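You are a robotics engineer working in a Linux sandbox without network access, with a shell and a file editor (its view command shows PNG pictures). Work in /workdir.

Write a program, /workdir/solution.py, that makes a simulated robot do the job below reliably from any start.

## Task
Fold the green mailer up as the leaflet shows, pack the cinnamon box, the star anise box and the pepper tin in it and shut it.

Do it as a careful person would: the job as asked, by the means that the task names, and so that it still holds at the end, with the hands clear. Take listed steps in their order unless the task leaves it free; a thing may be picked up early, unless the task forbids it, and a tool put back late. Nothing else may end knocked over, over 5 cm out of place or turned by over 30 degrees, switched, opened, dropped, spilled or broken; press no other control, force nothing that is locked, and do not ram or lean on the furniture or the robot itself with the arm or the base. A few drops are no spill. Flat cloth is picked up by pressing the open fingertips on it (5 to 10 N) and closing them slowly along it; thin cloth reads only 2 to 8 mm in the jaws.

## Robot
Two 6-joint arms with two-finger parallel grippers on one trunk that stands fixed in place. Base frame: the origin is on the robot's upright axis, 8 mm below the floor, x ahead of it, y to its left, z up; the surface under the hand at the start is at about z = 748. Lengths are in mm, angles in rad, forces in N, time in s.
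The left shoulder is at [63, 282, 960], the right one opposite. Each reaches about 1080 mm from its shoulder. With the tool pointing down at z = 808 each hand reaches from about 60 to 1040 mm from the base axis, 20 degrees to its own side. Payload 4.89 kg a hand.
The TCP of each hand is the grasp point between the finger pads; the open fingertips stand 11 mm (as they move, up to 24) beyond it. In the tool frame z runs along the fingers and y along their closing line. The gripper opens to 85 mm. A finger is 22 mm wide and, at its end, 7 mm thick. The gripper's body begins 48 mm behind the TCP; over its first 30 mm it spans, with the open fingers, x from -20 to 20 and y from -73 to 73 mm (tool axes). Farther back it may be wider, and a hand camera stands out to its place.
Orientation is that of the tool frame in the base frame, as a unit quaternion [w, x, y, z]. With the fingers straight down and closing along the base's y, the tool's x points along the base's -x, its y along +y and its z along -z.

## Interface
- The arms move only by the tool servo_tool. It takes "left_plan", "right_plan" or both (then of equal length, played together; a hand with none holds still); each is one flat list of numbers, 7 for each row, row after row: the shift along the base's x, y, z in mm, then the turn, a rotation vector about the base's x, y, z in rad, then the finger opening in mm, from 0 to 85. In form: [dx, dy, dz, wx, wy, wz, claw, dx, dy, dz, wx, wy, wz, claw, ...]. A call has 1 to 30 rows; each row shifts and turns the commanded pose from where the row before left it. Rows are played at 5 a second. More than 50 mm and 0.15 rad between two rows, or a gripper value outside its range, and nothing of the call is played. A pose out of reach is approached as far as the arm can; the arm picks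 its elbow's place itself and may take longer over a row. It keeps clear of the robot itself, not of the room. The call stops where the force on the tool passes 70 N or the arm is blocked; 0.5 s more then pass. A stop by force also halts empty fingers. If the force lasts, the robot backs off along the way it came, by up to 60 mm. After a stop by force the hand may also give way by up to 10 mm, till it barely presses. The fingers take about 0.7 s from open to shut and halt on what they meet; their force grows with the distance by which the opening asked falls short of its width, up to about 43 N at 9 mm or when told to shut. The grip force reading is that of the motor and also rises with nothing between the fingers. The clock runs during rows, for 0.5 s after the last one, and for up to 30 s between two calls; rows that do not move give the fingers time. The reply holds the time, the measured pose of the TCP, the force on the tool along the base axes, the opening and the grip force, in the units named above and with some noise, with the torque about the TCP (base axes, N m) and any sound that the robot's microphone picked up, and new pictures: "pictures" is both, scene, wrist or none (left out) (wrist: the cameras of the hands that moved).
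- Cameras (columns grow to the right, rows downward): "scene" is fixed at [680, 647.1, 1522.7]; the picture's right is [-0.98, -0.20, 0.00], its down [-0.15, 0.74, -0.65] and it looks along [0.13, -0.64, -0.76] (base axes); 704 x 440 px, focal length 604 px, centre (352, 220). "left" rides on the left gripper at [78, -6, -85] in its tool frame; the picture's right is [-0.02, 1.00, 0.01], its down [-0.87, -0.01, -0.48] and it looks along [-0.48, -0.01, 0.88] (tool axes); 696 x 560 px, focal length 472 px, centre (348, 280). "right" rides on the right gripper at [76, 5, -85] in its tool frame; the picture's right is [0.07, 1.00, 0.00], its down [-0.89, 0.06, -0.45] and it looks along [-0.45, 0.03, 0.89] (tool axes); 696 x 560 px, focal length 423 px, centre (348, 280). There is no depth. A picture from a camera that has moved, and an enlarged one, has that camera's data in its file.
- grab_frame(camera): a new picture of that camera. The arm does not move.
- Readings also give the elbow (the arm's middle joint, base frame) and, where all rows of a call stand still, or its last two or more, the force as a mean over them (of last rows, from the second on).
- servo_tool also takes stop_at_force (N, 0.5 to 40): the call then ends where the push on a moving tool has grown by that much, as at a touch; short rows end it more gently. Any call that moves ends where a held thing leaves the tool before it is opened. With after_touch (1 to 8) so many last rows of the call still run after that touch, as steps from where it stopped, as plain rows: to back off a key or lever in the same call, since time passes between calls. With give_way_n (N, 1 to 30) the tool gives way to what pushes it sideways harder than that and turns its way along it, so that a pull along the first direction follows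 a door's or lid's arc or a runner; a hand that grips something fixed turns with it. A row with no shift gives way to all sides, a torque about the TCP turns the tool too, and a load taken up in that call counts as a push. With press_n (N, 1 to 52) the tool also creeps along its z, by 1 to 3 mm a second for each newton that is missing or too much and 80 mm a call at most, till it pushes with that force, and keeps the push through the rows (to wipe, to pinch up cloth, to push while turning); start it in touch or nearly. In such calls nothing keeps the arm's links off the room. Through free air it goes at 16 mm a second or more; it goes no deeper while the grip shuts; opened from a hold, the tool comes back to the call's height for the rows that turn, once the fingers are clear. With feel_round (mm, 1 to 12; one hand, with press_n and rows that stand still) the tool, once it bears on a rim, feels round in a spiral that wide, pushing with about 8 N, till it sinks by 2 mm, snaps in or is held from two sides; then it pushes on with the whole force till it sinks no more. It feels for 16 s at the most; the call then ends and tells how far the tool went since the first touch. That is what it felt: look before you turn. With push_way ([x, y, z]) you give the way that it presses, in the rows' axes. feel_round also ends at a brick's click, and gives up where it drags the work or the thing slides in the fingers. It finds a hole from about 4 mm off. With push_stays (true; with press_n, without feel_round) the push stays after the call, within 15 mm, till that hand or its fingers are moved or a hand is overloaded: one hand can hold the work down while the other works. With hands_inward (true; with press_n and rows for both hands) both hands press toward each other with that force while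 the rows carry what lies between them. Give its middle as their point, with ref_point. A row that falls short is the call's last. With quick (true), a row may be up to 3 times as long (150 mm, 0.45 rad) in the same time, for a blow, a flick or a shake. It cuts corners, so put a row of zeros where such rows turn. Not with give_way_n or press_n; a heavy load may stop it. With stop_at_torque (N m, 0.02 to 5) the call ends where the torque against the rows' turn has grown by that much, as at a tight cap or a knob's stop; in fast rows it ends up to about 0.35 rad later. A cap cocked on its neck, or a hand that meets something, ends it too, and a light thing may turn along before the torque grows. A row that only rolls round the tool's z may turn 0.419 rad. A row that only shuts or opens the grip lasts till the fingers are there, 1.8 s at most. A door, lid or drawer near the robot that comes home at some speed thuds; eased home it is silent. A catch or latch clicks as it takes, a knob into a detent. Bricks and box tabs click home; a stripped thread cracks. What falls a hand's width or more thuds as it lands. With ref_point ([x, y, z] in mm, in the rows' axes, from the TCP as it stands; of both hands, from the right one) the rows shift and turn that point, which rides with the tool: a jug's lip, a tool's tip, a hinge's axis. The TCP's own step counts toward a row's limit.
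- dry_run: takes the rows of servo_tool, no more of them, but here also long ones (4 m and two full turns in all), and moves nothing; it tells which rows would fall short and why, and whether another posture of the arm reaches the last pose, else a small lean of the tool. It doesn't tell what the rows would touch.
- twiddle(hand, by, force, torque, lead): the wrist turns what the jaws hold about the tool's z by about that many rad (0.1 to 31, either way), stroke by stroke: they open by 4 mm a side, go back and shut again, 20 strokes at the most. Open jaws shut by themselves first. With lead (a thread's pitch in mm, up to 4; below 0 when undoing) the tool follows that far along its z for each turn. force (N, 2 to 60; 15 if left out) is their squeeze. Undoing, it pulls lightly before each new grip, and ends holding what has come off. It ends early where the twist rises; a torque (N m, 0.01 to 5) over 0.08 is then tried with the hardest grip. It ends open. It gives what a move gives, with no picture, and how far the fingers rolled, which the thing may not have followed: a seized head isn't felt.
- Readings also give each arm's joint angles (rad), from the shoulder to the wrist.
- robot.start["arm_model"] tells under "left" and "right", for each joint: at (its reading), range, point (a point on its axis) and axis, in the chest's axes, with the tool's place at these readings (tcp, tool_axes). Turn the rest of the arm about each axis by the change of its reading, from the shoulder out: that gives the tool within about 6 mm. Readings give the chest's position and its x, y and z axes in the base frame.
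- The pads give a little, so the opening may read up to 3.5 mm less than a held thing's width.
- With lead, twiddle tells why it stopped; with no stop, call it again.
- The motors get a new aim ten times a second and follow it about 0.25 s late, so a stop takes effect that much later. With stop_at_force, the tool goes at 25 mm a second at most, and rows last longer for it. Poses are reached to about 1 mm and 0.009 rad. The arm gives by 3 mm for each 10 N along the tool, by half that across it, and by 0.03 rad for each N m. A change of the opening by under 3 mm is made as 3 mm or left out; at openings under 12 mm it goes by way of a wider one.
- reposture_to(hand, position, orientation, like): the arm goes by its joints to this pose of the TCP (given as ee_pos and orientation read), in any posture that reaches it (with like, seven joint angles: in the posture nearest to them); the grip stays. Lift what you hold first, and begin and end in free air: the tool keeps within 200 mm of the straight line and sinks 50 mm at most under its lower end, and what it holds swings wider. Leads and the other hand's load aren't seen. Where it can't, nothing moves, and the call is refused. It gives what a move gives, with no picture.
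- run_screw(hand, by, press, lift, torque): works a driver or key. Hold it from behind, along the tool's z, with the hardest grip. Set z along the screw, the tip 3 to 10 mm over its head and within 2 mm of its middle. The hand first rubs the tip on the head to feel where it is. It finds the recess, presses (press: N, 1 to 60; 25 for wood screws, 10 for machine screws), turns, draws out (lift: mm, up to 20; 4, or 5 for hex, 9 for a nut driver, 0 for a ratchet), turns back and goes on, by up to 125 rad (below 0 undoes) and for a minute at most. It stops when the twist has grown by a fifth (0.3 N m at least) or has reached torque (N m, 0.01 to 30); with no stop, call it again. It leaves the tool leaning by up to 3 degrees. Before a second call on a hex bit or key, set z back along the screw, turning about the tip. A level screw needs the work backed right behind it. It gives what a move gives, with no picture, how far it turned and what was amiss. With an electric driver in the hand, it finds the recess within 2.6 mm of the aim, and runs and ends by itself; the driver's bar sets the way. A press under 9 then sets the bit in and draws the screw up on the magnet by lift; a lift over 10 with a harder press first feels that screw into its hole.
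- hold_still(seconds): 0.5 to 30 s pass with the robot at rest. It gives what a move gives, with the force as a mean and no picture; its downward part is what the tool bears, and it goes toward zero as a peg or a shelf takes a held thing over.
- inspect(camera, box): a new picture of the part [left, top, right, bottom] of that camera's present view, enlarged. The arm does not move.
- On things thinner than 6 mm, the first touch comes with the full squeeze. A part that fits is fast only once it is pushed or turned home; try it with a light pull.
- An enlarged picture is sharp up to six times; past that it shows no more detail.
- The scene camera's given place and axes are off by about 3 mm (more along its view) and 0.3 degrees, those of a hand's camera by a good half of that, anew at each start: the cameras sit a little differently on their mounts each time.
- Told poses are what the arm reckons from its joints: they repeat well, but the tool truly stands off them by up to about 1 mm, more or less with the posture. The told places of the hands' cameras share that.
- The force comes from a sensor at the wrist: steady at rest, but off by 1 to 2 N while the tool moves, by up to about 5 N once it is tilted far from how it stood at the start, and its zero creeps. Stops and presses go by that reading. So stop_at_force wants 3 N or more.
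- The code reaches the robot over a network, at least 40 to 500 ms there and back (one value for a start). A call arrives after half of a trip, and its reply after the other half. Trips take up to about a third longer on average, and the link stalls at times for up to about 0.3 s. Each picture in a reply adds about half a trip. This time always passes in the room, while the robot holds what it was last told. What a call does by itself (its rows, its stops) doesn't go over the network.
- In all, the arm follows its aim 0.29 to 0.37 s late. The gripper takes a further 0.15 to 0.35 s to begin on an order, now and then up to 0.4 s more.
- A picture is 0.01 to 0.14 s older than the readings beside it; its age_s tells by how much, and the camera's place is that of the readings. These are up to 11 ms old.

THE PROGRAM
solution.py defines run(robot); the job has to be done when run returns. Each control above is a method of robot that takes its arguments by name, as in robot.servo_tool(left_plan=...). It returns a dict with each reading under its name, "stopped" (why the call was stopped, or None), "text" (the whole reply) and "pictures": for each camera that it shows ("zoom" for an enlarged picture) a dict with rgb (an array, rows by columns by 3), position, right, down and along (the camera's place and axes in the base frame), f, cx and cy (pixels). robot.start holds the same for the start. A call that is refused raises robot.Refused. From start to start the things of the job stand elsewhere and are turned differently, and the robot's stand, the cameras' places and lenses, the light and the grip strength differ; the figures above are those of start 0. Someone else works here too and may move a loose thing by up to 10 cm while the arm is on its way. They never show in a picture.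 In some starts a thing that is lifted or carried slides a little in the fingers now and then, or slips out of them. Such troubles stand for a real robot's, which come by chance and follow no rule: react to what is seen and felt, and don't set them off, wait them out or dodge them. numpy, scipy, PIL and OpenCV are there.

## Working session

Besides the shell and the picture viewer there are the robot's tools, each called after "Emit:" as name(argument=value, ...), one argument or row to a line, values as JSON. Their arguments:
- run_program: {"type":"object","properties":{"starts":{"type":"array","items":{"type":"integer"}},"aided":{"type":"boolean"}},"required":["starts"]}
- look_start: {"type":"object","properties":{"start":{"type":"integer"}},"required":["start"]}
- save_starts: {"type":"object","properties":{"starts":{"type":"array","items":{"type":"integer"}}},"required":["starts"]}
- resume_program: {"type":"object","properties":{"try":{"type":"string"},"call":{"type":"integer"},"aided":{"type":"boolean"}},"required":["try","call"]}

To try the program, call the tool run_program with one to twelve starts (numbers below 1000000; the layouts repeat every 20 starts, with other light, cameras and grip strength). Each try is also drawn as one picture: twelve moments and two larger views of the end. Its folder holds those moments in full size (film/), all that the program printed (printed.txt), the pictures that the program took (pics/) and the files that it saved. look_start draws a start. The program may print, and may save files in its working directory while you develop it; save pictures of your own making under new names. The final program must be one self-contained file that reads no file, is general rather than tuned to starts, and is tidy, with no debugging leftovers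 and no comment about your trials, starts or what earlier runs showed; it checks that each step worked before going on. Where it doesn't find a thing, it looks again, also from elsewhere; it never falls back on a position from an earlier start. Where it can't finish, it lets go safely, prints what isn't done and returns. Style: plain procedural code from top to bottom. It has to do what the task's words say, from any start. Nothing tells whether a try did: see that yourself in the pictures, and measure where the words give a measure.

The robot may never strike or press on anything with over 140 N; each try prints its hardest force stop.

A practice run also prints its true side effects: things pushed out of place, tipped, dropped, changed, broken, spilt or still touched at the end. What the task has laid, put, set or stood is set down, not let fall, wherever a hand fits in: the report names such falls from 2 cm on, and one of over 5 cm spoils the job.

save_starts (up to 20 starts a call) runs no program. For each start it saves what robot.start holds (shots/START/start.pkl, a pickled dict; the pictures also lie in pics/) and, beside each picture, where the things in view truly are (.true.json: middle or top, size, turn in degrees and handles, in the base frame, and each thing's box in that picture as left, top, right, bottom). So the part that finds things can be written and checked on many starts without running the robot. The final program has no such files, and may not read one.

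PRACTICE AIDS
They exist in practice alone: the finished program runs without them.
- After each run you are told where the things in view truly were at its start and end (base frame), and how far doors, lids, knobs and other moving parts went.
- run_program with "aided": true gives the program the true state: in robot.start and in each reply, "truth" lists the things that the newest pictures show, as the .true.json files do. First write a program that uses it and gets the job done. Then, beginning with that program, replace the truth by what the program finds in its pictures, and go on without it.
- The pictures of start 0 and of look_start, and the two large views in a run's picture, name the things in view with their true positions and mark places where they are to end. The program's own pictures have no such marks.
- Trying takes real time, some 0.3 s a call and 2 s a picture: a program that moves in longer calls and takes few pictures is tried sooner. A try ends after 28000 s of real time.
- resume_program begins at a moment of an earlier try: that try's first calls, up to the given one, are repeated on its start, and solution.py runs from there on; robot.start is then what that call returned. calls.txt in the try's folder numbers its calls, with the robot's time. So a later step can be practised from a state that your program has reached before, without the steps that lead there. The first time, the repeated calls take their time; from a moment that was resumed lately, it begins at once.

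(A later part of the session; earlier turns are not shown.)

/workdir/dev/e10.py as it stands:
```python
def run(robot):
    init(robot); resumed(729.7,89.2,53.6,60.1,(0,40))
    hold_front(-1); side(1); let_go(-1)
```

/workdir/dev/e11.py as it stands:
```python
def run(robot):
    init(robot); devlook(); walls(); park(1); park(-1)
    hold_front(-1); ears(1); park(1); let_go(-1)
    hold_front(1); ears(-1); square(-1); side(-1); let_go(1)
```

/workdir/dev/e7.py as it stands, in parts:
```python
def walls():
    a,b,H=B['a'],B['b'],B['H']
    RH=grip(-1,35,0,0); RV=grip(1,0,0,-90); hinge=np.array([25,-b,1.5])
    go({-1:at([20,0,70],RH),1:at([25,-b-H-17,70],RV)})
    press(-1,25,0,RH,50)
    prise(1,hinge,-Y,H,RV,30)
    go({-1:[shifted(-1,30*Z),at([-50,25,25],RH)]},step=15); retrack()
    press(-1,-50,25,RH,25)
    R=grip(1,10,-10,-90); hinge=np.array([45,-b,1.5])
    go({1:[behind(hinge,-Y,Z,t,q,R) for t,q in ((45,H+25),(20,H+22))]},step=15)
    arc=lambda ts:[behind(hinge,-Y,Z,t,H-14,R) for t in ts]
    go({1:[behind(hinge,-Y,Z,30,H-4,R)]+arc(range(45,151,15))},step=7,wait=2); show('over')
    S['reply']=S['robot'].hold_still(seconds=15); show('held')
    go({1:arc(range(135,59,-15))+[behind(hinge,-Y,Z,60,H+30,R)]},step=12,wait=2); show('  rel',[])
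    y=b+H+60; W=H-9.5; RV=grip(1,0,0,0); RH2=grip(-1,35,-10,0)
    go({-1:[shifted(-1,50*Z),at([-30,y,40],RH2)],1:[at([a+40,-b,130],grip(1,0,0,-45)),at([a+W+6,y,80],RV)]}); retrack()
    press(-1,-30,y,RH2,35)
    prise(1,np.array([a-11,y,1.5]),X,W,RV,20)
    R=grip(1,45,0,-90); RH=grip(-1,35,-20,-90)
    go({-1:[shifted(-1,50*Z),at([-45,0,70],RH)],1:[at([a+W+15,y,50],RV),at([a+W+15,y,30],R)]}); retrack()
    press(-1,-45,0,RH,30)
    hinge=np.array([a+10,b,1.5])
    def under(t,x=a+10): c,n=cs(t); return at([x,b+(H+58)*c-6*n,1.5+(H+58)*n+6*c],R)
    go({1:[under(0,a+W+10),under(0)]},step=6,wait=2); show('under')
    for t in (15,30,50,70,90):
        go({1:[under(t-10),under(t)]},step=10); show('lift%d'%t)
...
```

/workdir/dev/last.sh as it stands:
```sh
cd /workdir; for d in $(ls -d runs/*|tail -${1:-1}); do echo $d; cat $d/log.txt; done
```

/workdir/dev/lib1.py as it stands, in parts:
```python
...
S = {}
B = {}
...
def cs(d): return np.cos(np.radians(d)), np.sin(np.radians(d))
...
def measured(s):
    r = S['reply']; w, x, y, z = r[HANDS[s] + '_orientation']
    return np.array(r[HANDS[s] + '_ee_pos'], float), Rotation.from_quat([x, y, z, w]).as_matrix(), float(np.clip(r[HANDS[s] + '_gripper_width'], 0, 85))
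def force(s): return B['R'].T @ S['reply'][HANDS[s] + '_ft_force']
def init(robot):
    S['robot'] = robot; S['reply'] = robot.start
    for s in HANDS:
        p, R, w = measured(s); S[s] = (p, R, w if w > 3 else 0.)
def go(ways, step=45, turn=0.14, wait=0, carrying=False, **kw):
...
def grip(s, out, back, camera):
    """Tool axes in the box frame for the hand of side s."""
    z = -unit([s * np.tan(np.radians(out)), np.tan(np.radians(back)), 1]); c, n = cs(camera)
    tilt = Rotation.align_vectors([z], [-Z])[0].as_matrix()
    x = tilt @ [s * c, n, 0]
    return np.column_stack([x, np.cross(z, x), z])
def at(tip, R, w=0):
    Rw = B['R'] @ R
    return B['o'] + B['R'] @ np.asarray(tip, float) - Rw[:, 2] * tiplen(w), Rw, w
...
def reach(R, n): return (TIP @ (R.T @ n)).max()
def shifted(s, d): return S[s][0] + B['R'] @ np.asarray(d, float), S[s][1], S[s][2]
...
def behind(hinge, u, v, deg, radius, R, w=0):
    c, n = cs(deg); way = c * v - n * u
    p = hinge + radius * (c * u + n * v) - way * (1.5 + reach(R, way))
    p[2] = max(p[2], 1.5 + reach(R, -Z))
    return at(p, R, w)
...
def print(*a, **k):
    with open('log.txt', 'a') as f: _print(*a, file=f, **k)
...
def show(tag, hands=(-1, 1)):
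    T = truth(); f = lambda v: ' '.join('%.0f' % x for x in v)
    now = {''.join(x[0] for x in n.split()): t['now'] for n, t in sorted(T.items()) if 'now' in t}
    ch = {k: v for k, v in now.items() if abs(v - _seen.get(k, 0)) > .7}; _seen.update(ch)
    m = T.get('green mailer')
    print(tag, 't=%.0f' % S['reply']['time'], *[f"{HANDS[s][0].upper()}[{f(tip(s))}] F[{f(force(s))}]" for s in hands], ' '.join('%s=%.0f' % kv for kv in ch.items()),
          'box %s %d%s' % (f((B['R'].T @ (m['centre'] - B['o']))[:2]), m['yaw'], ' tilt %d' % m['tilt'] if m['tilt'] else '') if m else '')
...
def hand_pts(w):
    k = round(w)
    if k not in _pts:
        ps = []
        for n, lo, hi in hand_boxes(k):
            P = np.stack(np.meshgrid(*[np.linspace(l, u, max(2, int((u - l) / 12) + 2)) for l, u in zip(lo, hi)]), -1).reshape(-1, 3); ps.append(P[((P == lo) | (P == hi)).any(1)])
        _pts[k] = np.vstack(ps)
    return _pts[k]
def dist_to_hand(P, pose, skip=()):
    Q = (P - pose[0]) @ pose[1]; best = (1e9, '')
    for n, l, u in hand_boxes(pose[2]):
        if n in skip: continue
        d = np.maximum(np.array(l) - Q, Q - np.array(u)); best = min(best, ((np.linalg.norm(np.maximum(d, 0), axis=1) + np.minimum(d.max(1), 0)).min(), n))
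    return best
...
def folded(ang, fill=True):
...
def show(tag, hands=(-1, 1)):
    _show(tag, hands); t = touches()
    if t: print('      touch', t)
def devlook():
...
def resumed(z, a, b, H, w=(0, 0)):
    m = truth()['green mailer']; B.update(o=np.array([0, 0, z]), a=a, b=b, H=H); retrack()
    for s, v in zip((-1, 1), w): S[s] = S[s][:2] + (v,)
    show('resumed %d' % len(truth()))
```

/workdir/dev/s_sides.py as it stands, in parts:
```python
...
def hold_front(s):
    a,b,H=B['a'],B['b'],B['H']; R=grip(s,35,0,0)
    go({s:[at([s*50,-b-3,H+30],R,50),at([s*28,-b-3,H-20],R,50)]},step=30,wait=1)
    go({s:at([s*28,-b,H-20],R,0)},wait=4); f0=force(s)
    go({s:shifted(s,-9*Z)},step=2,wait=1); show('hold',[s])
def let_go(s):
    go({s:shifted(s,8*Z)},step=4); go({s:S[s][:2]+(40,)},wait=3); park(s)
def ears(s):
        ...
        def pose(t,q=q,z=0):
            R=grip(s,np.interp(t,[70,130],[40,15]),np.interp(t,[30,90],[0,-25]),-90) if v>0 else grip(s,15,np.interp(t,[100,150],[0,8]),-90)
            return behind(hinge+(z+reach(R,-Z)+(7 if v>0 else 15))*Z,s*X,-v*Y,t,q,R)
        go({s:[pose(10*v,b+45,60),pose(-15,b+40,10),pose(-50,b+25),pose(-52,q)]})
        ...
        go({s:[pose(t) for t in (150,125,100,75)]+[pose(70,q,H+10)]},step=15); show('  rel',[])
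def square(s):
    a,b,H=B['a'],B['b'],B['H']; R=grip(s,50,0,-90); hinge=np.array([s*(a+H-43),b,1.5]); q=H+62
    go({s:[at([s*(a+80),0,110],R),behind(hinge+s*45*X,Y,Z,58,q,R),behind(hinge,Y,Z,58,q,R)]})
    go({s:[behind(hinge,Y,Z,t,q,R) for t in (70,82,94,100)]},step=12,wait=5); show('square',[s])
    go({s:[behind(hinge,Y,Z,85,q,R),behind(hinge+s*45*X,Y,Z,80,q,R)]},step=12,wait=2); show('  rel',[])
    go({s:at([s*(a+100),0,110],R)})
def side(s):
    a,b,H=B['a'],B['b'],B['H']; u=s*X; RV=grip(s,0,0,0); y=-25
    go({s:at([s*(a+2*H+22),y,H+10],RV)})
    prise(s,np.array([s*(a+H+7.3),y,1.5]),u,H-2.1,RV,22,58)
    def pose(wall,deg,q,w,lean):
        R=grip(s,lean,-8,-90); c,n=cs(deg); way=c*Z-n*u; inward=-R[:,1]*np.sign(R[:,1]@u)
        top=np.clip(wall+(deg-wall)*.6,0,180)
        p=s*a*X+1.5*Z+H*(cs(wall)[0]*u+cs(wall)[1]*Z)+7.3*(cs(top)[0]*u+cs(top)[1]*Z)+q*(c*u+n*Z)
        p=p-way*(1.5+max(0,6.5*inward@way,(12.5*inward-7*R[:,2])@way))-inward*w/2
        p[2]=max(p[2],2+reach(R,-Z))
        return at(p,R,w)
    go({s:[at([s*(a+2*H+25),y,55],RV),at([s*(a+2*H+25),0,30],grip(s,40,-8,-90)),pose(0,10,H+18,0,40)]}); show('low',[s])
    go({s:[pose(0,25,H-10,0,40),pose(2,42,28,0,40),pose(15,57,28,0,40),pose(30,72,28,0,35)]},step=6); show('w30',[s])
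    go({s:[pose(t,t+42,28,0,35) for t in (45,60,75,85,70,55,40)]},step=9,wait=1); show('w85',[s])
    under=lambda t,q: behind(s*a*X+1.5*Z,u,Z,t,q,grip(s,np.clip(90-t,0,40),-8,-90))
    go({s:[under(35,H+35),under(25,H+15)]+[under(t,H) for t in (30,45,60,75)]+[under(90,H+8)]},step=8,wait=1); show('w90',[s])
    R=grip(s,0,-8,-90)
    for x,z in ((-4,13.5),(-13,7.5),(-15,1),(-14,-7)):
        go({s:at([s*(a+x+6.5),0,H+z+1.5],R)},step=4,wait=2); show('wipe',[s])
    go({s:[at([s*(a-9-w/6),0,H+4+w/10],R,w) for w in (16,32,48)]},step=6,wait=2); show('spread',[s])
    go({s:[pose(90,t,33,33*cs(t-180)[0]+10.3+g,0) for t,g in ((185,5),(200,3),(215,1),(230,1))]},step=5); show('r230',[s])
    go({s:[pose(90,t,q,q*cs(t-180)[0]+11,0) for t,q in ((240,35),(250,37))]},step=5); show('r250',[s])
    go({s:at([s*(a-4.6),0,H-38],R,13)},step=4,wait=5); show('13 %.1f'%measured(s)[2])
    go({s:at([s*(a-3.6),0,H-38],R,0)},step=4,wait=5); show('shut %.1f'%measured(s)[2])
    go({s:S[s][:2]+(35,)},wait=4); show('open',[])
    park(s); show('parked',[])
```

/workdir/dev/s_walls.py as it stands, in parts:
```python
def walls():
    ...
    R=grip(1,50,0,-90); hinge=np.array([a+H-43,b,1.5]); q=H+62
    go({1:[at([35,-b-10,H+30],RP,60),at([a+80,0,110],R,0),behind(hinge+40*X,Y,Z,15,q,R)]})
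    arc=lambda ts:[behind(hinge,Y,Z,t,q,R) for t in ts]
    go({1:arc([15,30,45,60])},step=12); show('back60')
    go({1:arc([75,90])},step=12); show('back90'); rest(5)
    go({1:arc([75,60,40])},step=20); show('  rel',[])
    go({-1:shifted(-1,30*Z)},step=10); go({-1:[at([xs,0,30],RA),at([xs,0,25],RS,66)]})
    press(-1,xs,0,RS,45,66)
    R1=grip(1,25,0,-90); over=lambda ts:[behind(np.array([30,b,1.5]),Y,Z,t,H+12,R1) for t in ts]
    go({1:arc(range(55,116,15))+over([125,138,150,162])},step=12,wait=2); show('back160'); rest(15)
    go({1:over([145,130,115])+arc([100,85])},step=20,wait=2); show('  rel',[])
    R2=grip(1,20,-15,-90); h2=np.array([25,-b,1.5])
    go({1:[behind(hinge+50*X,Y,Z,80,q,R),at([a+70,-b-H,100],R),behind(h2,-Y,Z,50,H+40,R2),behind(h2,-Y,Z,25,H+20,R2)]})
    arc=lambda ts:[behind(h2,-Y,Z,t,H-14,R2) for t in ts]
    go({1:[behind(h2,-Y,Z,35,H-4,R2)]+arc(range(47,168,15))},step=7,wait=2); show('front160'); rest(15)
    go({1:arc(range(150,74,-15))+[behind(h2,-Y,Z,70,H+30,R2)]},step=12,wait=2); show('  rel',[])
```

```bash
cd /workdir && sh dev/last.sh | grep -v '^  rel' | cut -c1-130
```

```text
runs/029_start9
resumed 16 t=167 L[-173 1 8] F[3 -3 43] R[23 -106 82] F[-0 1 -1] fw=95 lbe=-23 lfe=-35 l=15 rfe=-35 rlw=1 box 0 0 -97
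   STOPPED stopped in row 4 (left hand): the held thing left the tool; the commanded pose is now the 
hold t=182 L[-28 -52 40] F[3 -3 23] bw=92 fw=90 box 0 0 -97
ear90 t=190 R[97 19 15] F[3 2 -1] fw=95 low=1 l=12 rbe=84 rlw=82 row=1 box -2 -0 -97 tilt 5
ear176 t=194 R[51 46 14] F[0 -1 -2] bw=75 fw=90 l=13 rbe=172 rlw=107 box -6 2 -96
      touch r:box-rlw(-2)
ear90 t=204 R[97 -20 18] F[1 -0 -1] rfe=81 box -5 2 -96
ear176 t=208 R[55 -37 19] F[5 5 -1] bw=86 rfe=172 rlw=112 box -5 0 -97 tilt 1
      touch r:box-rlw(-2)
hold t=228 R[28 -54 40] F[1 -3 20]  box -3 -0 -97
ear90 t=235 L[-96 20 15] F[-3 2 -1] fw=93 lbe=93 llw=88 rlw=53 box -3 -1 -97 tilt 2
ear176 t=239 L[-50 46 14] F[-3 -2 -0] bw=68 fw=90 lbe=172 llw=114 box -2 1 -98
      touch l:box-llw(-1)
ear90 t=249 L[-97 -20 17] F[-2 -1 -0] lfe=96 box -2 1 -98
ear176 t=253 L[-55 -36 19] F[-5 4 1] bw=78 lfe=172 llw=115 box -3 -0 -97
      touch l:box-llw(-2)
square t=263 L[-106 45 125] F[-2 1 -0]  box -3 -0 -97
in 4.0 t=277 L[-230 -24 1] F[-25 -1 9] R[28 -53 39] F[13 -2 17]  box -2 -0 -97
prised t=281 L[-201 -23 51] F[-9 -1 10] R[29 -53 39] F[14 -2 16] liw=56 low=-0 lwt=4 box -1 -0 -97
low t=288 L[-236 1 7] F[-2 1 0]  box -2 -0 -97
w30 t=292 L[-165 1 61] F[-3 0 -0] liw=39 low=30 lwt=7 box -2 1 -97
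w85 t=298 L[-151 1 73] F[-0 0 0] bw=71 liw=28 llw=64 low=47 lwt=2 box -2 1 -97
w90 t=304 L[-103 1 70] F[-3 0 1] llw=118 low=88 box -2 1 -97
      touch l:link-liw(1)
wipe t=306 L[-93 1 75] F[-8 1 1] lfe=112 llw=130 low=91 lwt=10 l=12 box -1 1 -98
wipe t=308 L[-83 1 72] F[-5 -1 6] lbe=94 lfe=114 liw=40 llw=71 lwt=38 box -1 1 -98
wipe t=309 L[-80 1 69] F[-4 0 12] lbe=98 lfe=112 liw=39 lwt=58 box -1 1 -98
wipe t=311 L[-80 1 67] F[-1 -2 28] lbe=100 lfe=108 liw=42 lwt=66 box -1 1 -98
spread t=314 L[-71 0 69] F[-1 1 1] lbe=88 lfe=94 liw=37 low=87 lwt=58 box -1 1 -98
   STOPPED stopped in row 8 (left hand): the held thing left the tool; the commanded pose is now the 
r230 t=318 L[-76 1 40] F[-3 2 5] lbe=96 lfe=95 liw=81 low=90 box -1 1 -98
r250 t=320 L[-80 0 29] F[-4 0 3] lbe=90 lfe=94 liw=108 llw=69 low=90 lwt=47 box -1 1 -98
      touch l:box-llw(-3)
13 18.2 t=323 L[-83 1 27] F[0 2 10] R[29 -52 39] F[3 -1 17] lbe=89 lfe=91 liw=116 llw=64 lwt=50 box -1 1 -98
      touch l:box-llw(-1)
shut 9.6 t=325 L[-87 1 25] F[-7 -1 9] R[29 -52 39] F[3 -1 16] bw=72 lfe=90 liw=124 llw=61 low=90 lwt=55 box -1 1 -98
      touch l:box-llw(-3)
open t=327 liw=113 low=90 lwt=43 box -1 1 -98
      touch l:box-llw(-2)
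parked t=332 liw=69 low=52 lwt=34 box -2 1 -97
```

```bash
cd /workdir && python3 - <<'E'
s=open('dev/s_sides.py').read()
s=s[:s.index("def square(s):")]+"""def hold_ear(s):
    a,b,H=B['a'],B['b'],B['H']; R=grip(s,0,-12,-90); x=s*(a-3.6)
    go({s:[at([x,5,H+25],R,36),at([x,22,24],R,36)]},step=20,wait=1)
    go({s:at([x,22,24],R,0)},wait=4); show('ear %.1f'%measured(s)[2])
    go({s:[at([x,17,8],R),at([x,17,-6],R)]},step=3,wait=2); show('held')
"""+s[s.index("def side(s):"):]
s=s.replace("y=-25","y=18")
open('dev/s_sides.py','w').write(s)
open('dev/e10.py','w').write('''def run(robot):
    init(robot); resumed(729.7,89.2,53.6,60.1,(0,40))
    hold_front(1); hold_ear(-1); let_go(1); side(1)
''')
E
cat dev/lib1.py dev/s_walls.py dev/s_sides.py dev/e10.py > solution.py
```

```text
(no output)
```

Emit:
resume_program(
  try="023_start9",
  call=87,
  aided=true,
)

```text
start 9: the program ran to its end; ended at 342 s after 32 calls; force stops 0; side effects: spice mailer is still touched; spice mailer left back ear is still touched; spice mailer left front ear is still touched; picture: runs/030_start9/film.png
truly, at the start (base frame, mm): green mailer middle [584.0, 18.0, 732.0], turned -100.0 degrees; cinnamon box middle [738.0, 213.0, 739.0], turned 139.0 degrees; green mailer inside top [589.0, 18.0, 733.0], turned -100.0 degrees; star anise box middle [603.0, 369.0, 739.0], turned 61.0 degrees; pepper tin middle [618.0, -360.0, 739.0], turned 90.0 degrees; green mailer left inner wall middle [618.0, 202.0, 732.0], turned to -0.0 degrees (shut 90.0, open 0.0); green mailer left wall top middle [612.0, 170.0, 732.0], turned to -0.0 degrees (shut 90.0, open 0.0); green mailer left outer wall middle [606.0, 136.0, 732.0], turned to -0.0 degrees (shut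 90.0, open 0.0); green mailer left front ear middle [523.0, 141.0, 732.0], turned to -0.0 degrees (shut 90.0, open 0.0); green mailer left back ear middle [685.0, 111.0, 732.0], turned to 0.0 degrees (shut 90.0, open 0.0); green mailer right inner wall middle [551.0, -165.0, 732.0], turned to -0.0 degrees (shut 90.0, open 0.0); green mailer right wall top middle [557.0, -133.0, 732.0], turned to -0.0 degrees (shut 90.0, open 0.0); green mailer right outer wall middle [563.0, -100.0, 732.0], turned to -0.0 degrees (shut 90.0, open 0.0); green mailer right front ear middle [484.0, -74.0, 732.0], turned to -0.0 degrees (shut 90.0, open 0.0); green mailer right back ear middle [646.0, -104.0, 732.0], turned to 0.0 degrees (shut 90.0, open 0.0); green mailer front wall middle [502.0, 33.0, 732.0], turned to 0.0 degrees (shut 90.0, open 0.0)
truly, at the end (base frame, mm): green mailer middle [585.0, 25.0, 732.0], turned -106.0 degrees; cinnamon box middle [738.0, 213.0, 739.0], turned 139.0 degrees; green mailer inside top [589.0, 24.0, 733.0], turned -106.0 degrees; star anise box middle [603.0, 369.0, 739.0], turned 61.0 degrees; green mailer left back ear middle [636.0, 97.0, 760.0], turned to 96.2 degrees (shut 90.0, open 0.0); green mailer left front ear middle [576.0, 115.0, 763.0], turned to 93.9 degrees (shut 90.0, open 0.0); green mailer left outer wall middle [618.0, 140.0, 732.0], turned to 0.6 degrees (shut 90.0, open 0.0); green mailer left wall top middle [627.0, 173.0, 732.0], turned to -0.5 degrees (shut 90.0, open 0.0); green mailer back wall middle [636.0, 11.0, 762.0], turned to 91.9 degrees (shut 90.0, open 0.0); green mailer front wall middle [530.0, 40.0, 762.0], turned to 84.4 degrees (shut 90.0, open 0.0); green mailer left lid wing middle [681.0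, 102.0, 841.0], turned to -1.4 degrees (shut 90.0, open 0.0); green mailer left inner wall middle [636.0, 205.0, 733.0], turned to 0.4 degrees (shut 90.0, open 0.0); green mailer right wall top middle [560.0, -65.0, 793.0], turned to 76.7 degrees (shut 90.0, open 0.0); green mailer lid middle [653.0, 6.0, 841.0], turned to -22.9 degrees (shut 90.0, open 0.0); green mailer right lid wing middle [613.0, -59.0, 850.0], turned to 101.1 degrees (shut 90.0, open 0.0); green mailer right outer wall middle [560.0, -64.0, 762.0], turned to 83.1 degrees (shut 90.0, open 0.0)
truly, parts that move: green mailer left inner wall turns from 90 (shut) to 0 (open) degrees: -0 at the start, -0 to 0.5 on the way, 0.4 at the end; green mailer left wall top turns from 90 (shut) to 0 (open) degrees: -0 at the start, -0.5 to -0 on the way, -0.5 at the end; green mailer left outer wall turns from 90 (shut) to 0 (open) degrees: -0 at the start, -0 to 0.6 on the way, 0.6 at the end; green mailer left front ear turns from 90 (shut) to 0 (open) degrees: -0 at the start, -0 to 94.1 on the way, 93.9 at the end; green mailer left back ear turns from 90 (shut) to 0 (open) degrees: 0 at the start, 0 to 96.2 on the way, 96.2 at the end; green mailer right inner wall turns from 90 (shut) to 0 (open) degrees: -0 at the start, -2.8 to 52.8 on the way, 23.8 at the end; green mailer right wall top turns from 90 (shut) to 0 (open) degrees: -0 at the start, -0.1 to 82.3 on the way, 76.7 at the end; green mailer right outer wall turns from 90 (shut) to 0 (open) degrees: -0 at the start, -0 to 90.5 on the way, 83.1 at the end
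```

```bash
cd /workdir && sh dev/last.sh | grep -v '^  rel' | cut -c1-130
```

```text
runs/030_start9
resumed 16 t=256 L[-179 -29 110] F[-1 0 0] R[181 -31 111] F[-1 0 -1] lfe=94 llw=-2 rbe=85 rfe=94 rlw=1 box 0 0 -100
hold t=262 R[27 -54 40] F[-3 -1 18] bw=69 fw=90 box 0 0 -100
ear 2.9 t=267 L[-86 22 25] F[-1 2 0] R[27 -54 40] F[-1 -1 17] lbe=90 box 0 0 -100
held t=271 L[-86 16 7] F[-2 -11 28] R[27 -54 40] F[-2 0 15] bw=93 lfe=93 box 1 0 -100
      touch l:box-l(0) l:knuckle-lfe(-1) l:knuckle-lbe(1) l:box-llw(0)
in 4.0 t=288 L[-85 18 7] F[-9 -6 28] R[228 19 1] F[20 -3 11] fw=86 lbe=91 box 1 1 -101
      touch l:box-l(1) l:knuckle-lfe(0) l:knuckle-lbe(1) l:box-llw(1)
prised t=292 L[-85 18 7] F[-8 -4 28] R[201 18 49] F[9 -3 10] riw=53 rwt=5 box -0 2 -101
      touch l:box-l(1) l:knuckle-lfe(1) l:box-llw(1)
      touch l:box-l(1) l:knuckle-lfe(1) l:box-llw(1)
low t=298 R[236 -0 6] F[-0 -0 -2]  box -0 2 -101
      touch l:box-l(1) l:knuckle-lfe(1) l:box-llw(1)
w30 t=303 R[165 -0 61] F[1 -0 -2] riw=44 row=25 rwt=10 box -0 2 -101
      touch l:box-l(1) l:knuckle-lfe(0) l:box-llw(1)
w85 t=309 R[152 -0 72] F[-1 0 -1] fw=85 lbe=96 lfe=94 riw=24 rlw=44 row=44 rwt=1 box -8 -2 -105
      touch l:box-l(-0) l:knuckle-lfe(0) l:box-llw(0)
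w90 t=315 R[104 1 69] F[3 -0 0] rbe=89 riw=31 rlw=109 row=81 rwt=4 box -7 -2 -106
      touch l:box-l(1) r:link-rlw(-5) r:link-riw(0) l:knuckle-lfe(0) l:knuckle-lbe(1)
wipe t=317 R[93 -0 75] F[3 0 -0] riw=26 rlw=125 row=88 rwt=3 box -7 -3 -106
      touch l:box-l(0) r:link-rlw(-4) r:knuckle-riw(0) l:knuckle-lfe(0) l:knuckle-lbe(1) l:box-llw(1)
wipe t=319 R[85 0 73] F[8 -1 10] riw=31 rlw=151 row=90 rwt=13 box -7 -3 -106
      touch l:box-l(0) r:box-tf(-6) l:knuckle-lfe(0) l:knuckle-lbe(1) l:box-llw(1)
wipe t=320 R[82 1 71] F[7 -1 18] riw=29 rlw=161 rwt=27 box -7 -3 -106
      touch l:box-l(0) r:box-tf(-6) l:knuckle-lfe(0) l:knuckle-lbe(1) l:box-llw(1)
wipe t=322 R[81 1 67] F[2 -2 28] riw=-3 rlw=166 rwt=64 box -7 -3 -106
      touch l:box-l(0) r:box-tf(-6) l:knuckle-lfe(0) l:knuckle-lbe(1) l:box-llw(1)
spread t=324 R[73 -0 69] F[2 -0 2] riw=20 rlw=169 rwt=51 box -7 -3 -106
      touch l:box-l(0) r:box-tf(-6) l:knuckle-lfe(0) l:knuckle-lbe(1) l:box-llw(1)
r230 t=328 R[75 -0 43] F[-1 1 11] riw=36 rlw=171 row=89 rwt=56 box -7 -3 -106
      touch r:box-l(-5) l:box-l(0) r:box-tf(-4) r:box-rlw(-5) l:knuckle-lfe(0) l:knuckle-lbe(1) l:box-llw(1)
r250 t=330 R[78 1 38] F[-2 -1 22] rlw=112 row=88 rwt=64 box -7 -3 -106
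      touch r:box-l(-5) l:box-l(-1) r:box-tf(-3) r:palm-rlw(-15) l:knuckle-lfe(0) l:knuckle-lbe(1) l:box-llw(-0)
13 35.2 t=332 L[-87 21 6] F[-6 5 25] R[82 1 31] F[-6 3 15] bw=92 riw=35 rlw=108 row=85 rwt=79 box -7 -3 -106
      touch r:box-l(-3) l:box-l(1) r:box-tf(0) r:palm-rlw(-15) l:knuckle-lfe(0) l:knuckle-lbe(1)
shut 35.2 t=334 L[-87 20 6] F[-6 5 25] R[82 1 30] F[-7 2 15] rfe=92 rlw=107 rwt=80 box -7 -3 -106
      touch r:box-l(-3) r:box-tf(0) r:palm-rlw(-15) l:knuckle-lfe(0) l:knuckle-lbe(1)
open t=337 rfe=91 riw=25 rlw=108 row=84 rwt=82 box -7 -3 -106
      touch r:box-l(-3) r:box-tf(0) r:palm-rlw(-15) l:knuckle-lfe(-0) l:knuckle-lbe(1)
parked t=342 l=-23 rlw=101 rwt=77 box -7 -3 -106
      touch l:knuckle-lfe(-0) l:knuckle-lbe(1)
```

```bash
cd /workdir && python3 - <<'E'
s=open('dev/s_sides.py').read()
s=s.replace("def side(s):","""def lid_back(s):
    a,b,H=B['a'],B['b'],B['H']; R=grip(s,25,-15,-90); hinge=np.array([s*25,b,H+1.5])
    arc=lambda ts:[behind(hinge,Z,Y,t,55,R) for t in ts]
    go({s:[at([s*60,-10,H+55],R)]+arc([-20])}); go({s:arc([-5,10,25,40,55])},step=10,wait=3); show('lid back')
    go({s:arc([30,0])+[at([s*(a+60),-10,H+55],R)]},step=30); show(' rel',[])
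def side(s):""")
i=s.index("def side(s):")
t=s[i:].replace(",-8,-90)",",-16,-90)")
s=s[:i]+t
s=s.replace("R=grip(s,0,-12,-90); x=","R=grip(s,0,-16,-90); x=")
open('dev/s_sides.py','w').write(s)
s=open('dev/lib1.py').read()
s=s.replace("    if t: print('      touch', t)","    k = re.sub(r'\\(.*?\\)', '', t)\n    if t and k != S.get('touch'): print('      touch', t)\n    S['touch'] = k")
open('dev/lib1.py','w').write(s)
open('dev/e10.py','w').write('''def run(robot):
    init(robot); resumed(729.7,89.2,53.6,60.1,(0,40))
    hold_front(1); hold_ear(-1); let_go(1); lid_back(1); side(1)
''')
E
cat dev/lib1.py dev/s_walls.py dev/s_sides.py dev/e10.py > solution.py
```

```text
(no output)
```

Emit:
resume_program(
  try="023_start9",
  call=87,
  aided=true,
)

```text
start 9: the program ran to its end; ended at 351 s after 35 calls; force stops 0; side effects: spice mailer is still touched; spice mailer left back ear is still touched; picture: runs/031_start9/film.png
truly, at the start (base frame, mm): green mailer middle [584.0, 18.0, 732.0], turned -100.0 degrees; cinnamon box middle [738.0, 213.0, 739.0], turned 139.0 degrees; green mailer inside top [589.0, 18.0, 733.0], turned -100.0 degrees; star anise box middle [603.0, 369.0, 739.0], turned 61.0 degrees; pepper tin middle [618.0, -360.0, 739.0], turned 90.0 degrees; green mailer left inner wall middle [618.0, 202.0, 732.0], turned to -0.0 degrees (shut 90.0, open 0.0); green mailer left wall top middle [612.0, 170.0, 732.0], turned to -0.0 degrees (shut 90.0, open 0.0); green mailer left outer wall middle [606.0, 136.0, 732.0], turned to -0.0 degrees (shut 90.0, open 0.0); green mailer left front ear middle [523.0, 141.0, 732.0], turned to -0.0 degrees (shut 90.0, open 0.0); green mailer left back ear middle [685.0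, 111.0, 732.0], turned to 0.0 degrees (shut 90.0, open 0.0); green mailer right inner wall middle [551.0, -165.0, 732.0], turned to -0.0 degrees (shut 90.0, open 0.0); green mailer right wall top middle [557.0, -133.0, 732.0], turned to -0.0 degrees (shut 90.0, open 0.0); green mailer right outer wall middle [563.0, -100.0, 732.0], turned to -0.0 degrees (shut 90.0, open 0.0); green mailer right front ear middle [484.0, -74.0, 732.0], turned to -0.0 degrees (shut 90.0, open 0.0); green mailer right back ear middle [646.0, -104.0, 732.0], turned to 0.0 degrees (shut 90.0, open 0.0); green mailer front wall middle [502.0, 33.0, 732.0], turned to 0.0 degrees (shut 90.0, open 0.0)
truly, at the end (base frame, mm): green mailer middle [587.0, 18.0, 732.0], turned -102.0 degrees; cinnamon box middle [738.0, 213.0, 739.0], turned 139.0 degrees; green mailer inside top [591.0, 18.0, 733.0], turned -102.0 degrees; star anise box middle [603.0, 369.0, 739.0], turned 61.0 degrees; green mailer left back ear middle [633.0, 96.0, 760.0], turned to 91.3 degrees (shut 90.0, open 0.0); green mailer left front ear middle [572.0, 108.0, 762.0], turned to 93.3 degrees (shut 90.0, open 0.0); green mailer left outer wall middle [611.0, 136.0, 732.0], turned to 0.4 degrees (shut 90.0, open 0.0); green mailer left wall top middle [618.0, 169.0, 732.0], turned to -0.5 degrees (shut 90.0, open 0.0); green mailer back wall middle [639.0, 8.0, 762.0], turned to 91.3 degrees (shut 90.0, open 0.0); green mailer left lid wing middle [676.0, 103.0, 842.0], turned to -1.4 degrees (shut 90.0, open 0.0); green mailer left inner wall middle [624.0, 201.0, 732.0], turned to 0.4 degrees (shut 90.0, open 0.0); green mailer front wall middle [532.0, 30.0, 762.0], turned to 86.0 degrees (shut 90.0, open 0.0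); green mailer right wall top middle [570.0, -67.0, 792.0], turned to 94.1 degrees (shut 90.0, open 0.0); green mailer right lid wing middle [634.0, -94.0, 842.0], turned to 1.3 degrees (shut 90.0, open 0.0); green mailer lid middle [655.0, 5.0, 842.0], turned to -20.1 degrees (shut 90.0, open 0.0); green mailer right outer wall middle [569.0, -70.0, 762.0], turned to 88.8 degrees (shut 90.0, open 0.0)
truly, parts that move: green mailer left inner wall turns from 90 (shut) to 0 (open) degrees: -0 at the start, -0 to 0.5 on the way, 0.4 at the end; green mailer left wall top turns from 90 (shut) to 0 (open) degrees: -0 at the start, -0.5 to -0 on the way, -0.5 at the end; green mailer left outer wall turns from 90 (shut) to 0 (open) degrees: -0 at the start, -0 to 0.5 on the way, 0.4 at the end; green mailer left front ear turns from 90 (shut) to 0 (open) degrees: -0 at the start, -0 to 95.7 on the way, 93.3 at the end; green mailer left back ear turns from 90 (shut) to 0 (open) degrees: 0 at the start, 0 to 92.5 on the way, 91.3 at the end; green mailer right inner wall turns from 90 (shut) to 0 (open) degrees: -0 at the start, -0 to 62.7 on the way, 44.6 at the end; green mailer right wall top turns from 90 (shut) to 0 (open) degrees: -0 at the start, -0 to 98.1 on the way, 94.1 at the end; green mailer right outer wall turns from 90 (shut) to 0 (open) degrees: -0 at the start, -0 to 91.3 on the way, 88.8 at the end
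```

```bash
cd /workdir && sh dev/last.sh | grep -v '^  rel' | tail -n +5| cut -c1-130
```

```text
held t=271 L[-86 17 13] F[-2 -8 40] R[27 -53 40] F[-1 0 18] bw=84 lbe=91 box 0 0 -100
      touch l:knuckle-lfe(1)
lid back t=285 L[-86 17 12] F[-2 -6 39] R[24 93 101] F[0 -2 0] bw=85 l=-44 box 0 0 -100
 rel t=288  box 0 0 -100
in 4.0 t=297 L[-85 17 11] F[-7 -5 38] R[227 18 1] F[21 -2 10] lbe=92 lfe=95 box 0 0 -101
prised t=301 L[-85 18 11] F[-7 -5 39] R[199 18 46] F[2 0 1] fw=91 riw=47 rwt=13 box 0 0 -101
low t=308 R[236 -1 8] F[-1 0 -2]  box 0 0 -101
w30 t=312 R[164 -0 60] F[0 0 -2] riw=34 row=31 rwt=7 box 0 0 -101
w85 t=318 R[150 -2 73] F[-0 -0 -2] riw=23 row=48 rwt=2 box 0 0 -101
w90 t=324 R[102 -1 69] F[1 0 0] rbe=89 riw=28 row=87 rwt=5 box 0 0 -101
      touch r:link-riw(-3) l:knuckle-lfe(1)
wipe t=326 R[92 -1 74] F[6 -0 -0] rbe=92 riw=30 row=91 rwt=11 box 0 0 -101
      touch l:knuckle-lfe(1)
wipe t=328 R[82 -0 71] F[5 0 5] lfe=95 rbe=101 rfe=111 riw=28 rwt=54 box -1 -0 -101
wipe t=329 R[79 -0 67] F[3 -1 10] bw=86 rbe=100 rfe=109 riw=24 rwt=83 box -1 -0 -101
wipe t=331 R[78 -0 65] F[-0 -3 24] rbe=93 rfe=96 rwt=96 box -1 -0 -101
spread t=334 R[71 -1 68] F[1 -0 0] rbe=87 rfe=90 riw=26 row=77 rwt=77 box -1 -0 -102
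r230 t=337 R[73 1 61] F[8 -1 49] bw=90 lbe=92 rbe=128 rfe=96 riw=23 row=91 rwt=82 box -1 -0 -102
      touch l:knuckle-lfe(-0) l:knuckle-lbe(1)
r250 t=339 R[71 2 56] F[-3 -1 58] bw=91 lbe=91 lfe=93 rbe=123 rfe=116 riw=56 rwt=62 box -1 -0 -102
13 35.5 t=341 L[-86 19 7] F[1 -1 27] R[78 3 38] F[-13 11 26] rbe=89 rfe=89 riw=62 row=89 rwt=98 box -1 -0 -102
shut 35.5 t=343 L[-86 19 7] F[1 -1 26] R[78 3 38] F[-13 9 27] riw=63 box 0 0 -102
open t=346 riw=53 rwt=96 box 0 0 -102
parked t=350 fw=86 l=-20 rwt=94 box 0 0 -102
```

```bash
cd /workdir && python3 - <<'E'
s=open('dev/s_sides.py').read()
old=s[s.index("    go({s:[at([x,5,H+25]"):s.index("def lid_back")]
new='''    go({s:[at([x,15,H+25],R,36),at([x,b-24,H-26],R,36)]},step=20,wait=1)
    go({s:at([x,b-24,H-26],R,0)},wait=4); show('ear %.1f'%measured(s)[2]); f0=force(s)
    for k in range(8):
        go({s:shifted(s,[0,-2.5*(k<3),-3])},step=3,wait=2)
        if (force(s)-f0)[2]>20: break
    show('held %d'%k)
'''
s=s.replace(old,new)
old=s[s.index("    for x,z in ((-4,13.5)"):s.index("    go({s:[pose(90,t,q,q*cs")]
new='''    go({s:[at([s*(a+x),0,H+z],R) for x,z in ((2.5,15),(-6.5,9),(-8.5,2.5),(-7.5,-6))]},step=4,wait=5); show('wipe',[s])
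    go({s:[at([s*(a+x),0,H+z],R) for x,z in ((-7,5),(10,16),(48,18))]+[pose(40,105,24,60,0)]},step=12,wait=2); show('off',[s])
    go({s:[pose(t,d,q,60,0) for t,d,q in ((48,125,24),(70,152,26),(90,175,30),(90,200,34))]},step=7,wait=1); show('r200',[s])
    go({s:[pose(90,t,34,34*cs(t-180)[0]+10.3+g,0) for t,g in ((205,10),(210,3),(220,1),(230,1))]},step=4); show('r230',[s])
'''
s=s.replace(old,new)
open('dev/s_sides.py','w').write(s)
E
cat dev/lib1.py dev/s_walls.py dev/s_sides.py dev/e10.py > solution.py
```

```text
(no output)
```

Emit:
resume_program(
  try="023_start9",
  call=87,
  aided=true,
)

```text
start 9: the program ran to its end; ended at 356 s after 38 calls; force stops 0; side effects: spice mailer left back ear is still touched; picture: runs/032_start9/film.png
truly, at the start (base frame, mm): green mailer middle [584.0, 18.0, 732.0], turned -100.0 degrees; cinnamon box middle [738.0, 213.0, 739.0], turned 139.0 degrees; green mailer inside top [589.0, 18.0, 733.0], turned -100.0 degrees; star anise box middle [603.0, 369.0, 739.0], turned 61.0 degrees; pepper tin middle [618.0, -360.0, 739.0], turned 90.0 degrees; green mailer left inner wall middle [618.0, 202.0, 732.0], turned to -0.0 degrees (shut 90.0, open 0.0); green mailer left wall top middle [612.0, 170.0, 732.0], turned to -0.0 degrees (shut 90.0, open 0.0); green mailer left outer wall middle [606.0, 136.0, 732.0], turned to -0.0 degrees (shut 90.0, open 0.0); green mailer left front ear middle [523.0, 141.0, 732.0], turned to -0.0 degrees (shut 90.0, open 0.0); green mailer left back ear middle [685.0, 111.0, 732.0], turned to 0.0 degrees (shut 90.0, open 0.0); green mailer right inner wall middle [551.0, -165.0, 732.0], turned to -0.0 degrees (shut 90.0, open 0.0); green mailer right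 wall top middle [557.0, -133.0, 732.0], turned to -0.0 degrees (shut 90.0, open 0.0); green mailer right outer wall middle [563.0, -100.0, 732.0], turned to -0.0 degrees (shut 90.0, open 0.0); green mailer right front ear middle [484.0, -74.0, 732.0], turned to -0.0 degrees (shut 90.0, open 0.0); green mailer right back ear middle [646.0, -104.0, 732.0], turned to 0.0 degrees (shut 90.0, open 0.0); green mailer front wall middle [502.0, 33.0, 732.0], turned to 0.0 degrees (shut 90.0, open 0.0)
truly, at the end (base frame, mm): green mailer middle [588.0, 19.0, 732.0], turned -102.0 degrees; cinnamon box middle [738.0, 213.0, 739.0], turned 139.0 degrees; green mailer inside top [592.0, 18.0, 733.0], turned -102.0 degrees; star anise box middle [603.0, 369.0, 739.0], turned 61.0 degrees; green mailer left back ear middle [637.0, 95.0, 763.0], turned to 91.6 degrees (shut 90.0, open 0.0); green mailer left front ear middle [573.0, 108.0, 762.0], turned to 93.7 degrees (shut 90.0, open 0.0); green mailer left outer wall middle [612.0, 136.0, 732.0], turned to 0.4 degrees (shut 90.0, open 0.0); green mailer left wall top middle [619.0, 169.0, 732.0], turned to -0.5 degrees (shut 90.0, open 0.0); green mailer left lid wing middle [685.0, 101.0, 841.0], turned to -1.4 degrees (shut 90.0, open 0.0); green mailer back wall middle [643.0, 7.0, 762.0], turned to 84.8 degrees (shut 90.0, open 0.0); green mailer front wall middle [533.0, 30.0, 762.0], turned to 85.6 degrees (shut 90.0, open 0.0); green mailer left inner wall middle [626.0, 201.0, 732.0], turned to 0.4 degrees (shut 90.0, open 0.0); green mailer lid middle [663.0, 3.0, 841.0], turned to -15.0 degrees (shut 90.0, open 0.0); green mailer right inner wall middle [550.0, -164.0, 732.0], turned to 0.7 degrees (shut 90.0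, open 0.0); green mailer right wall top middle [556.0, -132.0, 732.0], turned to 0.7 degrees (shut 90.0, open 0.0); green mailer right lid wing middle [643.0, -95.0, 842.0], turned to 1.3 degrees (shut 90.0, open 0.0)
truly, parts that move: green mailer left inner wall turns from 90 (shut) to 0 (open) degrees: -0 at the start, -0 to 0.5 on the way, 0.4 at the end; green mailer left wall top turns from 90 (shut) to 0 (open) degrees: -0 at the start, -0.5 to -0 on the way, -0.5 at the end; green mailer left outer wall turns from 90 (shut) to 0 (open) degrees: -0 at the start, -0 to 0.5 on the way, 0.4 at the end; green mailer left front ear turns from 90 (shut) to 0 (open) degrees: -0 at the start, -0 to 93.8 on the way, 93.7 at the end; green mailer left back ear turns from 90 (shut) to 0 (open) degrees: 0 at the start, 0 to 92.7 on the way, 91.6 at the end; green mailer right inner wall turns from 90 (shut) to 0 (open) degrees: -0 at the start, -0 to 0.9 on the way, 0.7 at the end; green mailer right wall top turns from 90 (shut) to 0 (open) degrees: -0 at the start, -0 to 0.9 on the way, 0.7 at the end; green mailer right outer wall turns from 90 (shut) to 0 (open) degrees: -0 at the start, -0 to -0 on the way, -0 at the end
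```

```bash
cd /workdir && sh dev/last.sh | grep -v '^  rel' | tail -n +5| cut -c1-130
```

```text
held 5 t=277 L[-86 23 27] F[-3 -5 22] R[27 -54 40] F[1 -2 18] bw=80 box 0 0 -100
lid back t=291 L[-86 24 27] F[-2 -3 21] R[25 94 102] F[-1 -1 2] bw=81 fw=86 lbe=90 l=-36 box 1 2 -99
 rel t=293 l=-15 box 2 2 -99
in 4.0 t=303 L[-86 25 25] F[-11 -1 17] R[229 17 1] F[21 -1 10] bw=83 lbe=91 box -1 3 -100
prised t=307 L[-85 24 25] F[-6 0 16] R[199 17 46] F[0 1 -0] lbe=93 riw=1 rwt=1 box -1 1 -102
low t=313 R[236 -1 8] F[-0 -0 -1]  box -1 1 -102
w30 t=318 R[165 -1 61] F[-0 0 -2]  box -1 1 -102
w85 t=323 R[151 -1 72] F[-1 0 -2]  box -1 1 -102
w90 t=330 R[102 -2 69] F[-0 1 -0] bw=84 box -1 1 -102
wipe t=334 R[81 -1 54] F[-0 1 0]  box -1 1 -102
off t=337 R[171 -1 74] F[-1 0 -0]  box -1 1 -102
r200 t=342 R[79 -1 55] F[-0 0 0]  box -1 1 -102
r230 t=344 R[75 -1 38] F[0 0 0]  box -1 1 -102
r250 t=345 R[80 -1 28] F[-1 0 -0]  box -1 1 -102
13 13.1 t=347 L[-86 24 24] F[-0 1 14] R[84 -1 23] F[-1 0 -0] rbe=85 box -1 1 -102
shut 3.2 t=349 L[-85 24 24] F[-1 2 15] R[85 -1 22] F[-1 1 -0] rbe=90 rfe=90 box -1 1 -102
open t=352 rbe=85 box -1 1 -102
parked t=356  box -1 1 -102
```

```bash
cd /workdir
cat > dev/off.py <<'E'
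import sys
exec(open('/workdir/dev/lib1.py').read())
print=_print
def setup(a=89.2,b=53.6,H=60.1):
    B.update(o=np.zeros(3),R=np.eye(3),a=a,b=b,H=H)
def interp(poses,n=4):
    out=[]
    for i,(p,q) in enumerate(zip(poses,poses[1:])):
        rv=Rotation.from_matrix(q[1]@p[1].T).as_rotvec()
        for f in np.linspace(0,1,n+1)[1:]: out.append((i+f,(p[0]+f*(q[0]-p[0]),Rotation.from_rotvec(f*rv).as_matrix()@p[1],q[2])))
    return out
def clear(poses,ang,names,skip=(),lim=6,n=4):
    F=folded(ang); res={}
    for i,p in interp(poses,n):
        for k in names:
            if k=='table': d,part=(hand_pts(p[2])@p[1].T+p[0])[:,2].min()+1.5,''
            else: d,part=dist_to_hand(F[k],p,skip)
            if d-1.5<res.get(k,(lim,))[0]: res[k]=(round(float(d-1.5),1),part,round(float(i),2))
    return res
SIZES=[(89.2,53.6,60.1),(80,49,52),(96,57,63),(80,49,63),(96,57,52)]
E
cat > /tmp/t.py <<'E'
exec(open('/workdir/dev/off.py').read())
for out,zz in ((40,7),(55,12),(60,16)):
  for sz in SIZES:
    setup(*sz); a,b,H=sz; s=1; v=1; q=b-20
    hinge=np.array([s*(a-3.6),v*b,0])
    def pose(t,q=q,z=0):
        R=grip(s,np.interp(t,[80,140],[out,15]),np.interp(t,[30,90],[0,-25]),-90)
        return behind(hinge+(z+reach(R,-Z)+np.interp(t,[80,140],[zz,7]))*Z,s*X,-v*Y,t,q,R)
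    P=[pose(10*v,b+45,60),pose(-15,b+40,10),pose(-50,b+25),pose(-52,q)]+[pose(t) for t in list(range(-30,91,20))+[110,130,150,165,182]]+[pose(t) for t in (150,125,100,75)]+[pose(70,q,H+10)]
    print(out,sz,[clear(P,dict(bw=w,fw=90),['rlw','l','tf','table']) for w in (75,85,93)])
E
python3 /tmp/t.py
```

```text
40 (89.2, 53.6, 60.1) [{'rlw': (-9.3, 'palm', 3.0)}, {'rlw': (-5.7, 'link', 4.5)}, {'rlw': (-2.8, 'link', 7.75), 'l': (-2.4, 'box', 15.0)}]
40 (80, 49, 52) [{'rlw': (-7.1, 'drv', 3.25)}, {'rlw': (-5.9, 'link', 4.25)}, {'rlw': (-2.7, 'box', 15.0), 'l': (-2.3, 'box', 15.0), 'tf': (2.7, 'box', 15.0)}]
40 (96, 57, 63) [{'rlw': (-6.8, 'drv', 3.5)}, {'rlw': (-5.6, 'link', 4.5)}, {'rlw': (-3.2, 'box', 15.0), 'l': (-2.7, 'box', 15.0)}]
40 (80, 49, 63) [{'rlw': (-10.0, 'palm', 3.0)}, {'rlw': (-6.3, 'link', 4.5)}, {'rlw': (-6.4, 'link', 7.75), 'l': (-2.6, 'box', 15.0)}]
40 (96, 57, 52) [{'rlw': (-6.5, 'link', 3.5)}, {'rlw': (-2.8, 'link', 4.25)}, {'rlw': (-3.3, 'box', 15.0), 'l': (-2.9, 'box', 15.0)}]
55 (89.2, 53.6, 60.1) [{'rlw': (-4.5, 'link', 3.0)}, {'rlw': (3.1, 'link', 3.5)}, {'rlw': (-2.5, 'box', 15.0), 'l': (-2.4, 'box', 15.0)}]
55 (80, 49, 52) [{'rlw': (-4.1, 'link', 3.0)}, {'rlw': (1.2, 'link', 3.25)}, {'rlw': (-2.7, 'box', 15.0), 'l': (-2.3, 'box', 15.0), 'tf': (2.7, 'box', 15.0)}]
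55 (96, 57, 63) [{'rlw': (-1.0, 'link', 3.0)}, {}, {'rlw': (-3.2, 'box', 15.0), 'l': (-2.7, 'box', 15.0)}]
55 (80, 49, 63) [{'rlw': (-4.3, 'link', 3.0)}, {'rlw': (-0.7, 'link', 3.25)}, {'rlw': (-2.9, 'box', 15.0), 'l': (-2.6, 'box', 15.0)}]
55 (96, 57, 52) [{'rlw': (0.0, 'link', 3.0)}, {}, {'rlw': (-3.3, 'box', 15.0), 'l': (-2.9, 'box', 15.0)}]
60 (89.2, 53.6, 60.1) [{'rlw': (1.5, 'link', 3.0)}, {'rlw': (5.5, 'link', 3.0)}, {'rlw': (-2.5, 'box', 15.0), 'l': (-2.4, 'box', 15.0)}]
60 (80, 49, 52) [{'rlw': (1.9, 'link', 3.0)}, {'rlw': (3.6, 'link', 3.0)}, {'rlw': (-2.7, 'box', 15.0), 'l': (-2.3, 'box', 15.0), 'tf': (2.7, 'box', 15.0)}]
60 (96, 57, 63) [{'rlw': (2.5, 'link', 3.0)}, {}, {'rlw': (-3.2, 'box', 15.0), 'l': (-2.7, 'box', 15.0)}]
60 (80, 49, 63) [{'rlw': (-0.3, 'link', 3.0)}, {'rlw': (3.1, 'link', 3.0)}, {'rlw': (-2.9, 'box', 15.0), 'l': (-2.6, 'box', 15.0)}]
60 (96, 57, 52) [{'rlw': (5.1, 'link', 3.0)}, {}, {'rlw': (-3.3, 'box', 15.0), 'l': (-2.9, 'box', 15.0)}]
```

```bash
cd /workdir && python3 - <<'E'
s=open('dev/s_walls.py').read()
s=s.replace("t,H+12,R1)","t,H-10,R1)").replace("over([125,138,150,162]),step=12","over([125,138,150,160]),step=12").replace("over([125,138,150,162])","over([125,138,150,160])").replace("range(47,168,15)","range(45,151,15)")
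open('dev/s_walls.py','w').write(s)
s=open('dev/s_sides.py').read()
s=s.replace("np.interp(t,[70,130],[40,15]),np.interp(t,[30,90],[0,-25])","np.interp(t,[80,140],[60,15]),np.interp(t,[30,90],[0,-27])").replace("(7 if v>0 else 15)","(np.interp(t,[80,140],[16,7]) if v>0 else 15)").replace("182+8*v","179+5*v")
s=s[:s.index("def hold_ear")]+"""def square(s):
    a,b,H=B['a'],B['b'],B['H']; R=grip(s,50,0,-90); hinge=np.array([s*(a+H-43),b,1.5]); q=H+62
    go({s:[at([s*(a+80),0,110],R),behind(hinge+s*45*X,Y,Z,58,q,R),behind(hinge,Y,Z,58,q,R)]})
    go({s:[behind(hinge,Y,Z,t,q,R) for t in (70,82,92)]},step=12,wait=3); show('square',[s])
    go({s:[behind(hinge,Y,Z,80,q,R),behind(hinge+s*45*X,Y,Z,78,q,R)]},step=12,wait=2); show(' rel',[])
    go({s:at([s*(a+100),0,110],R)})
"""+s[s.index("def side(s):"):]
s=s.replace("y=18","y=-25")
open('dev/s_sides.py','w').write(s)
E
cat dev/lib1.py dev/s_walls.py dev/s_sides.py dev/e11.py > solution.py
```

```text
(no output)
```

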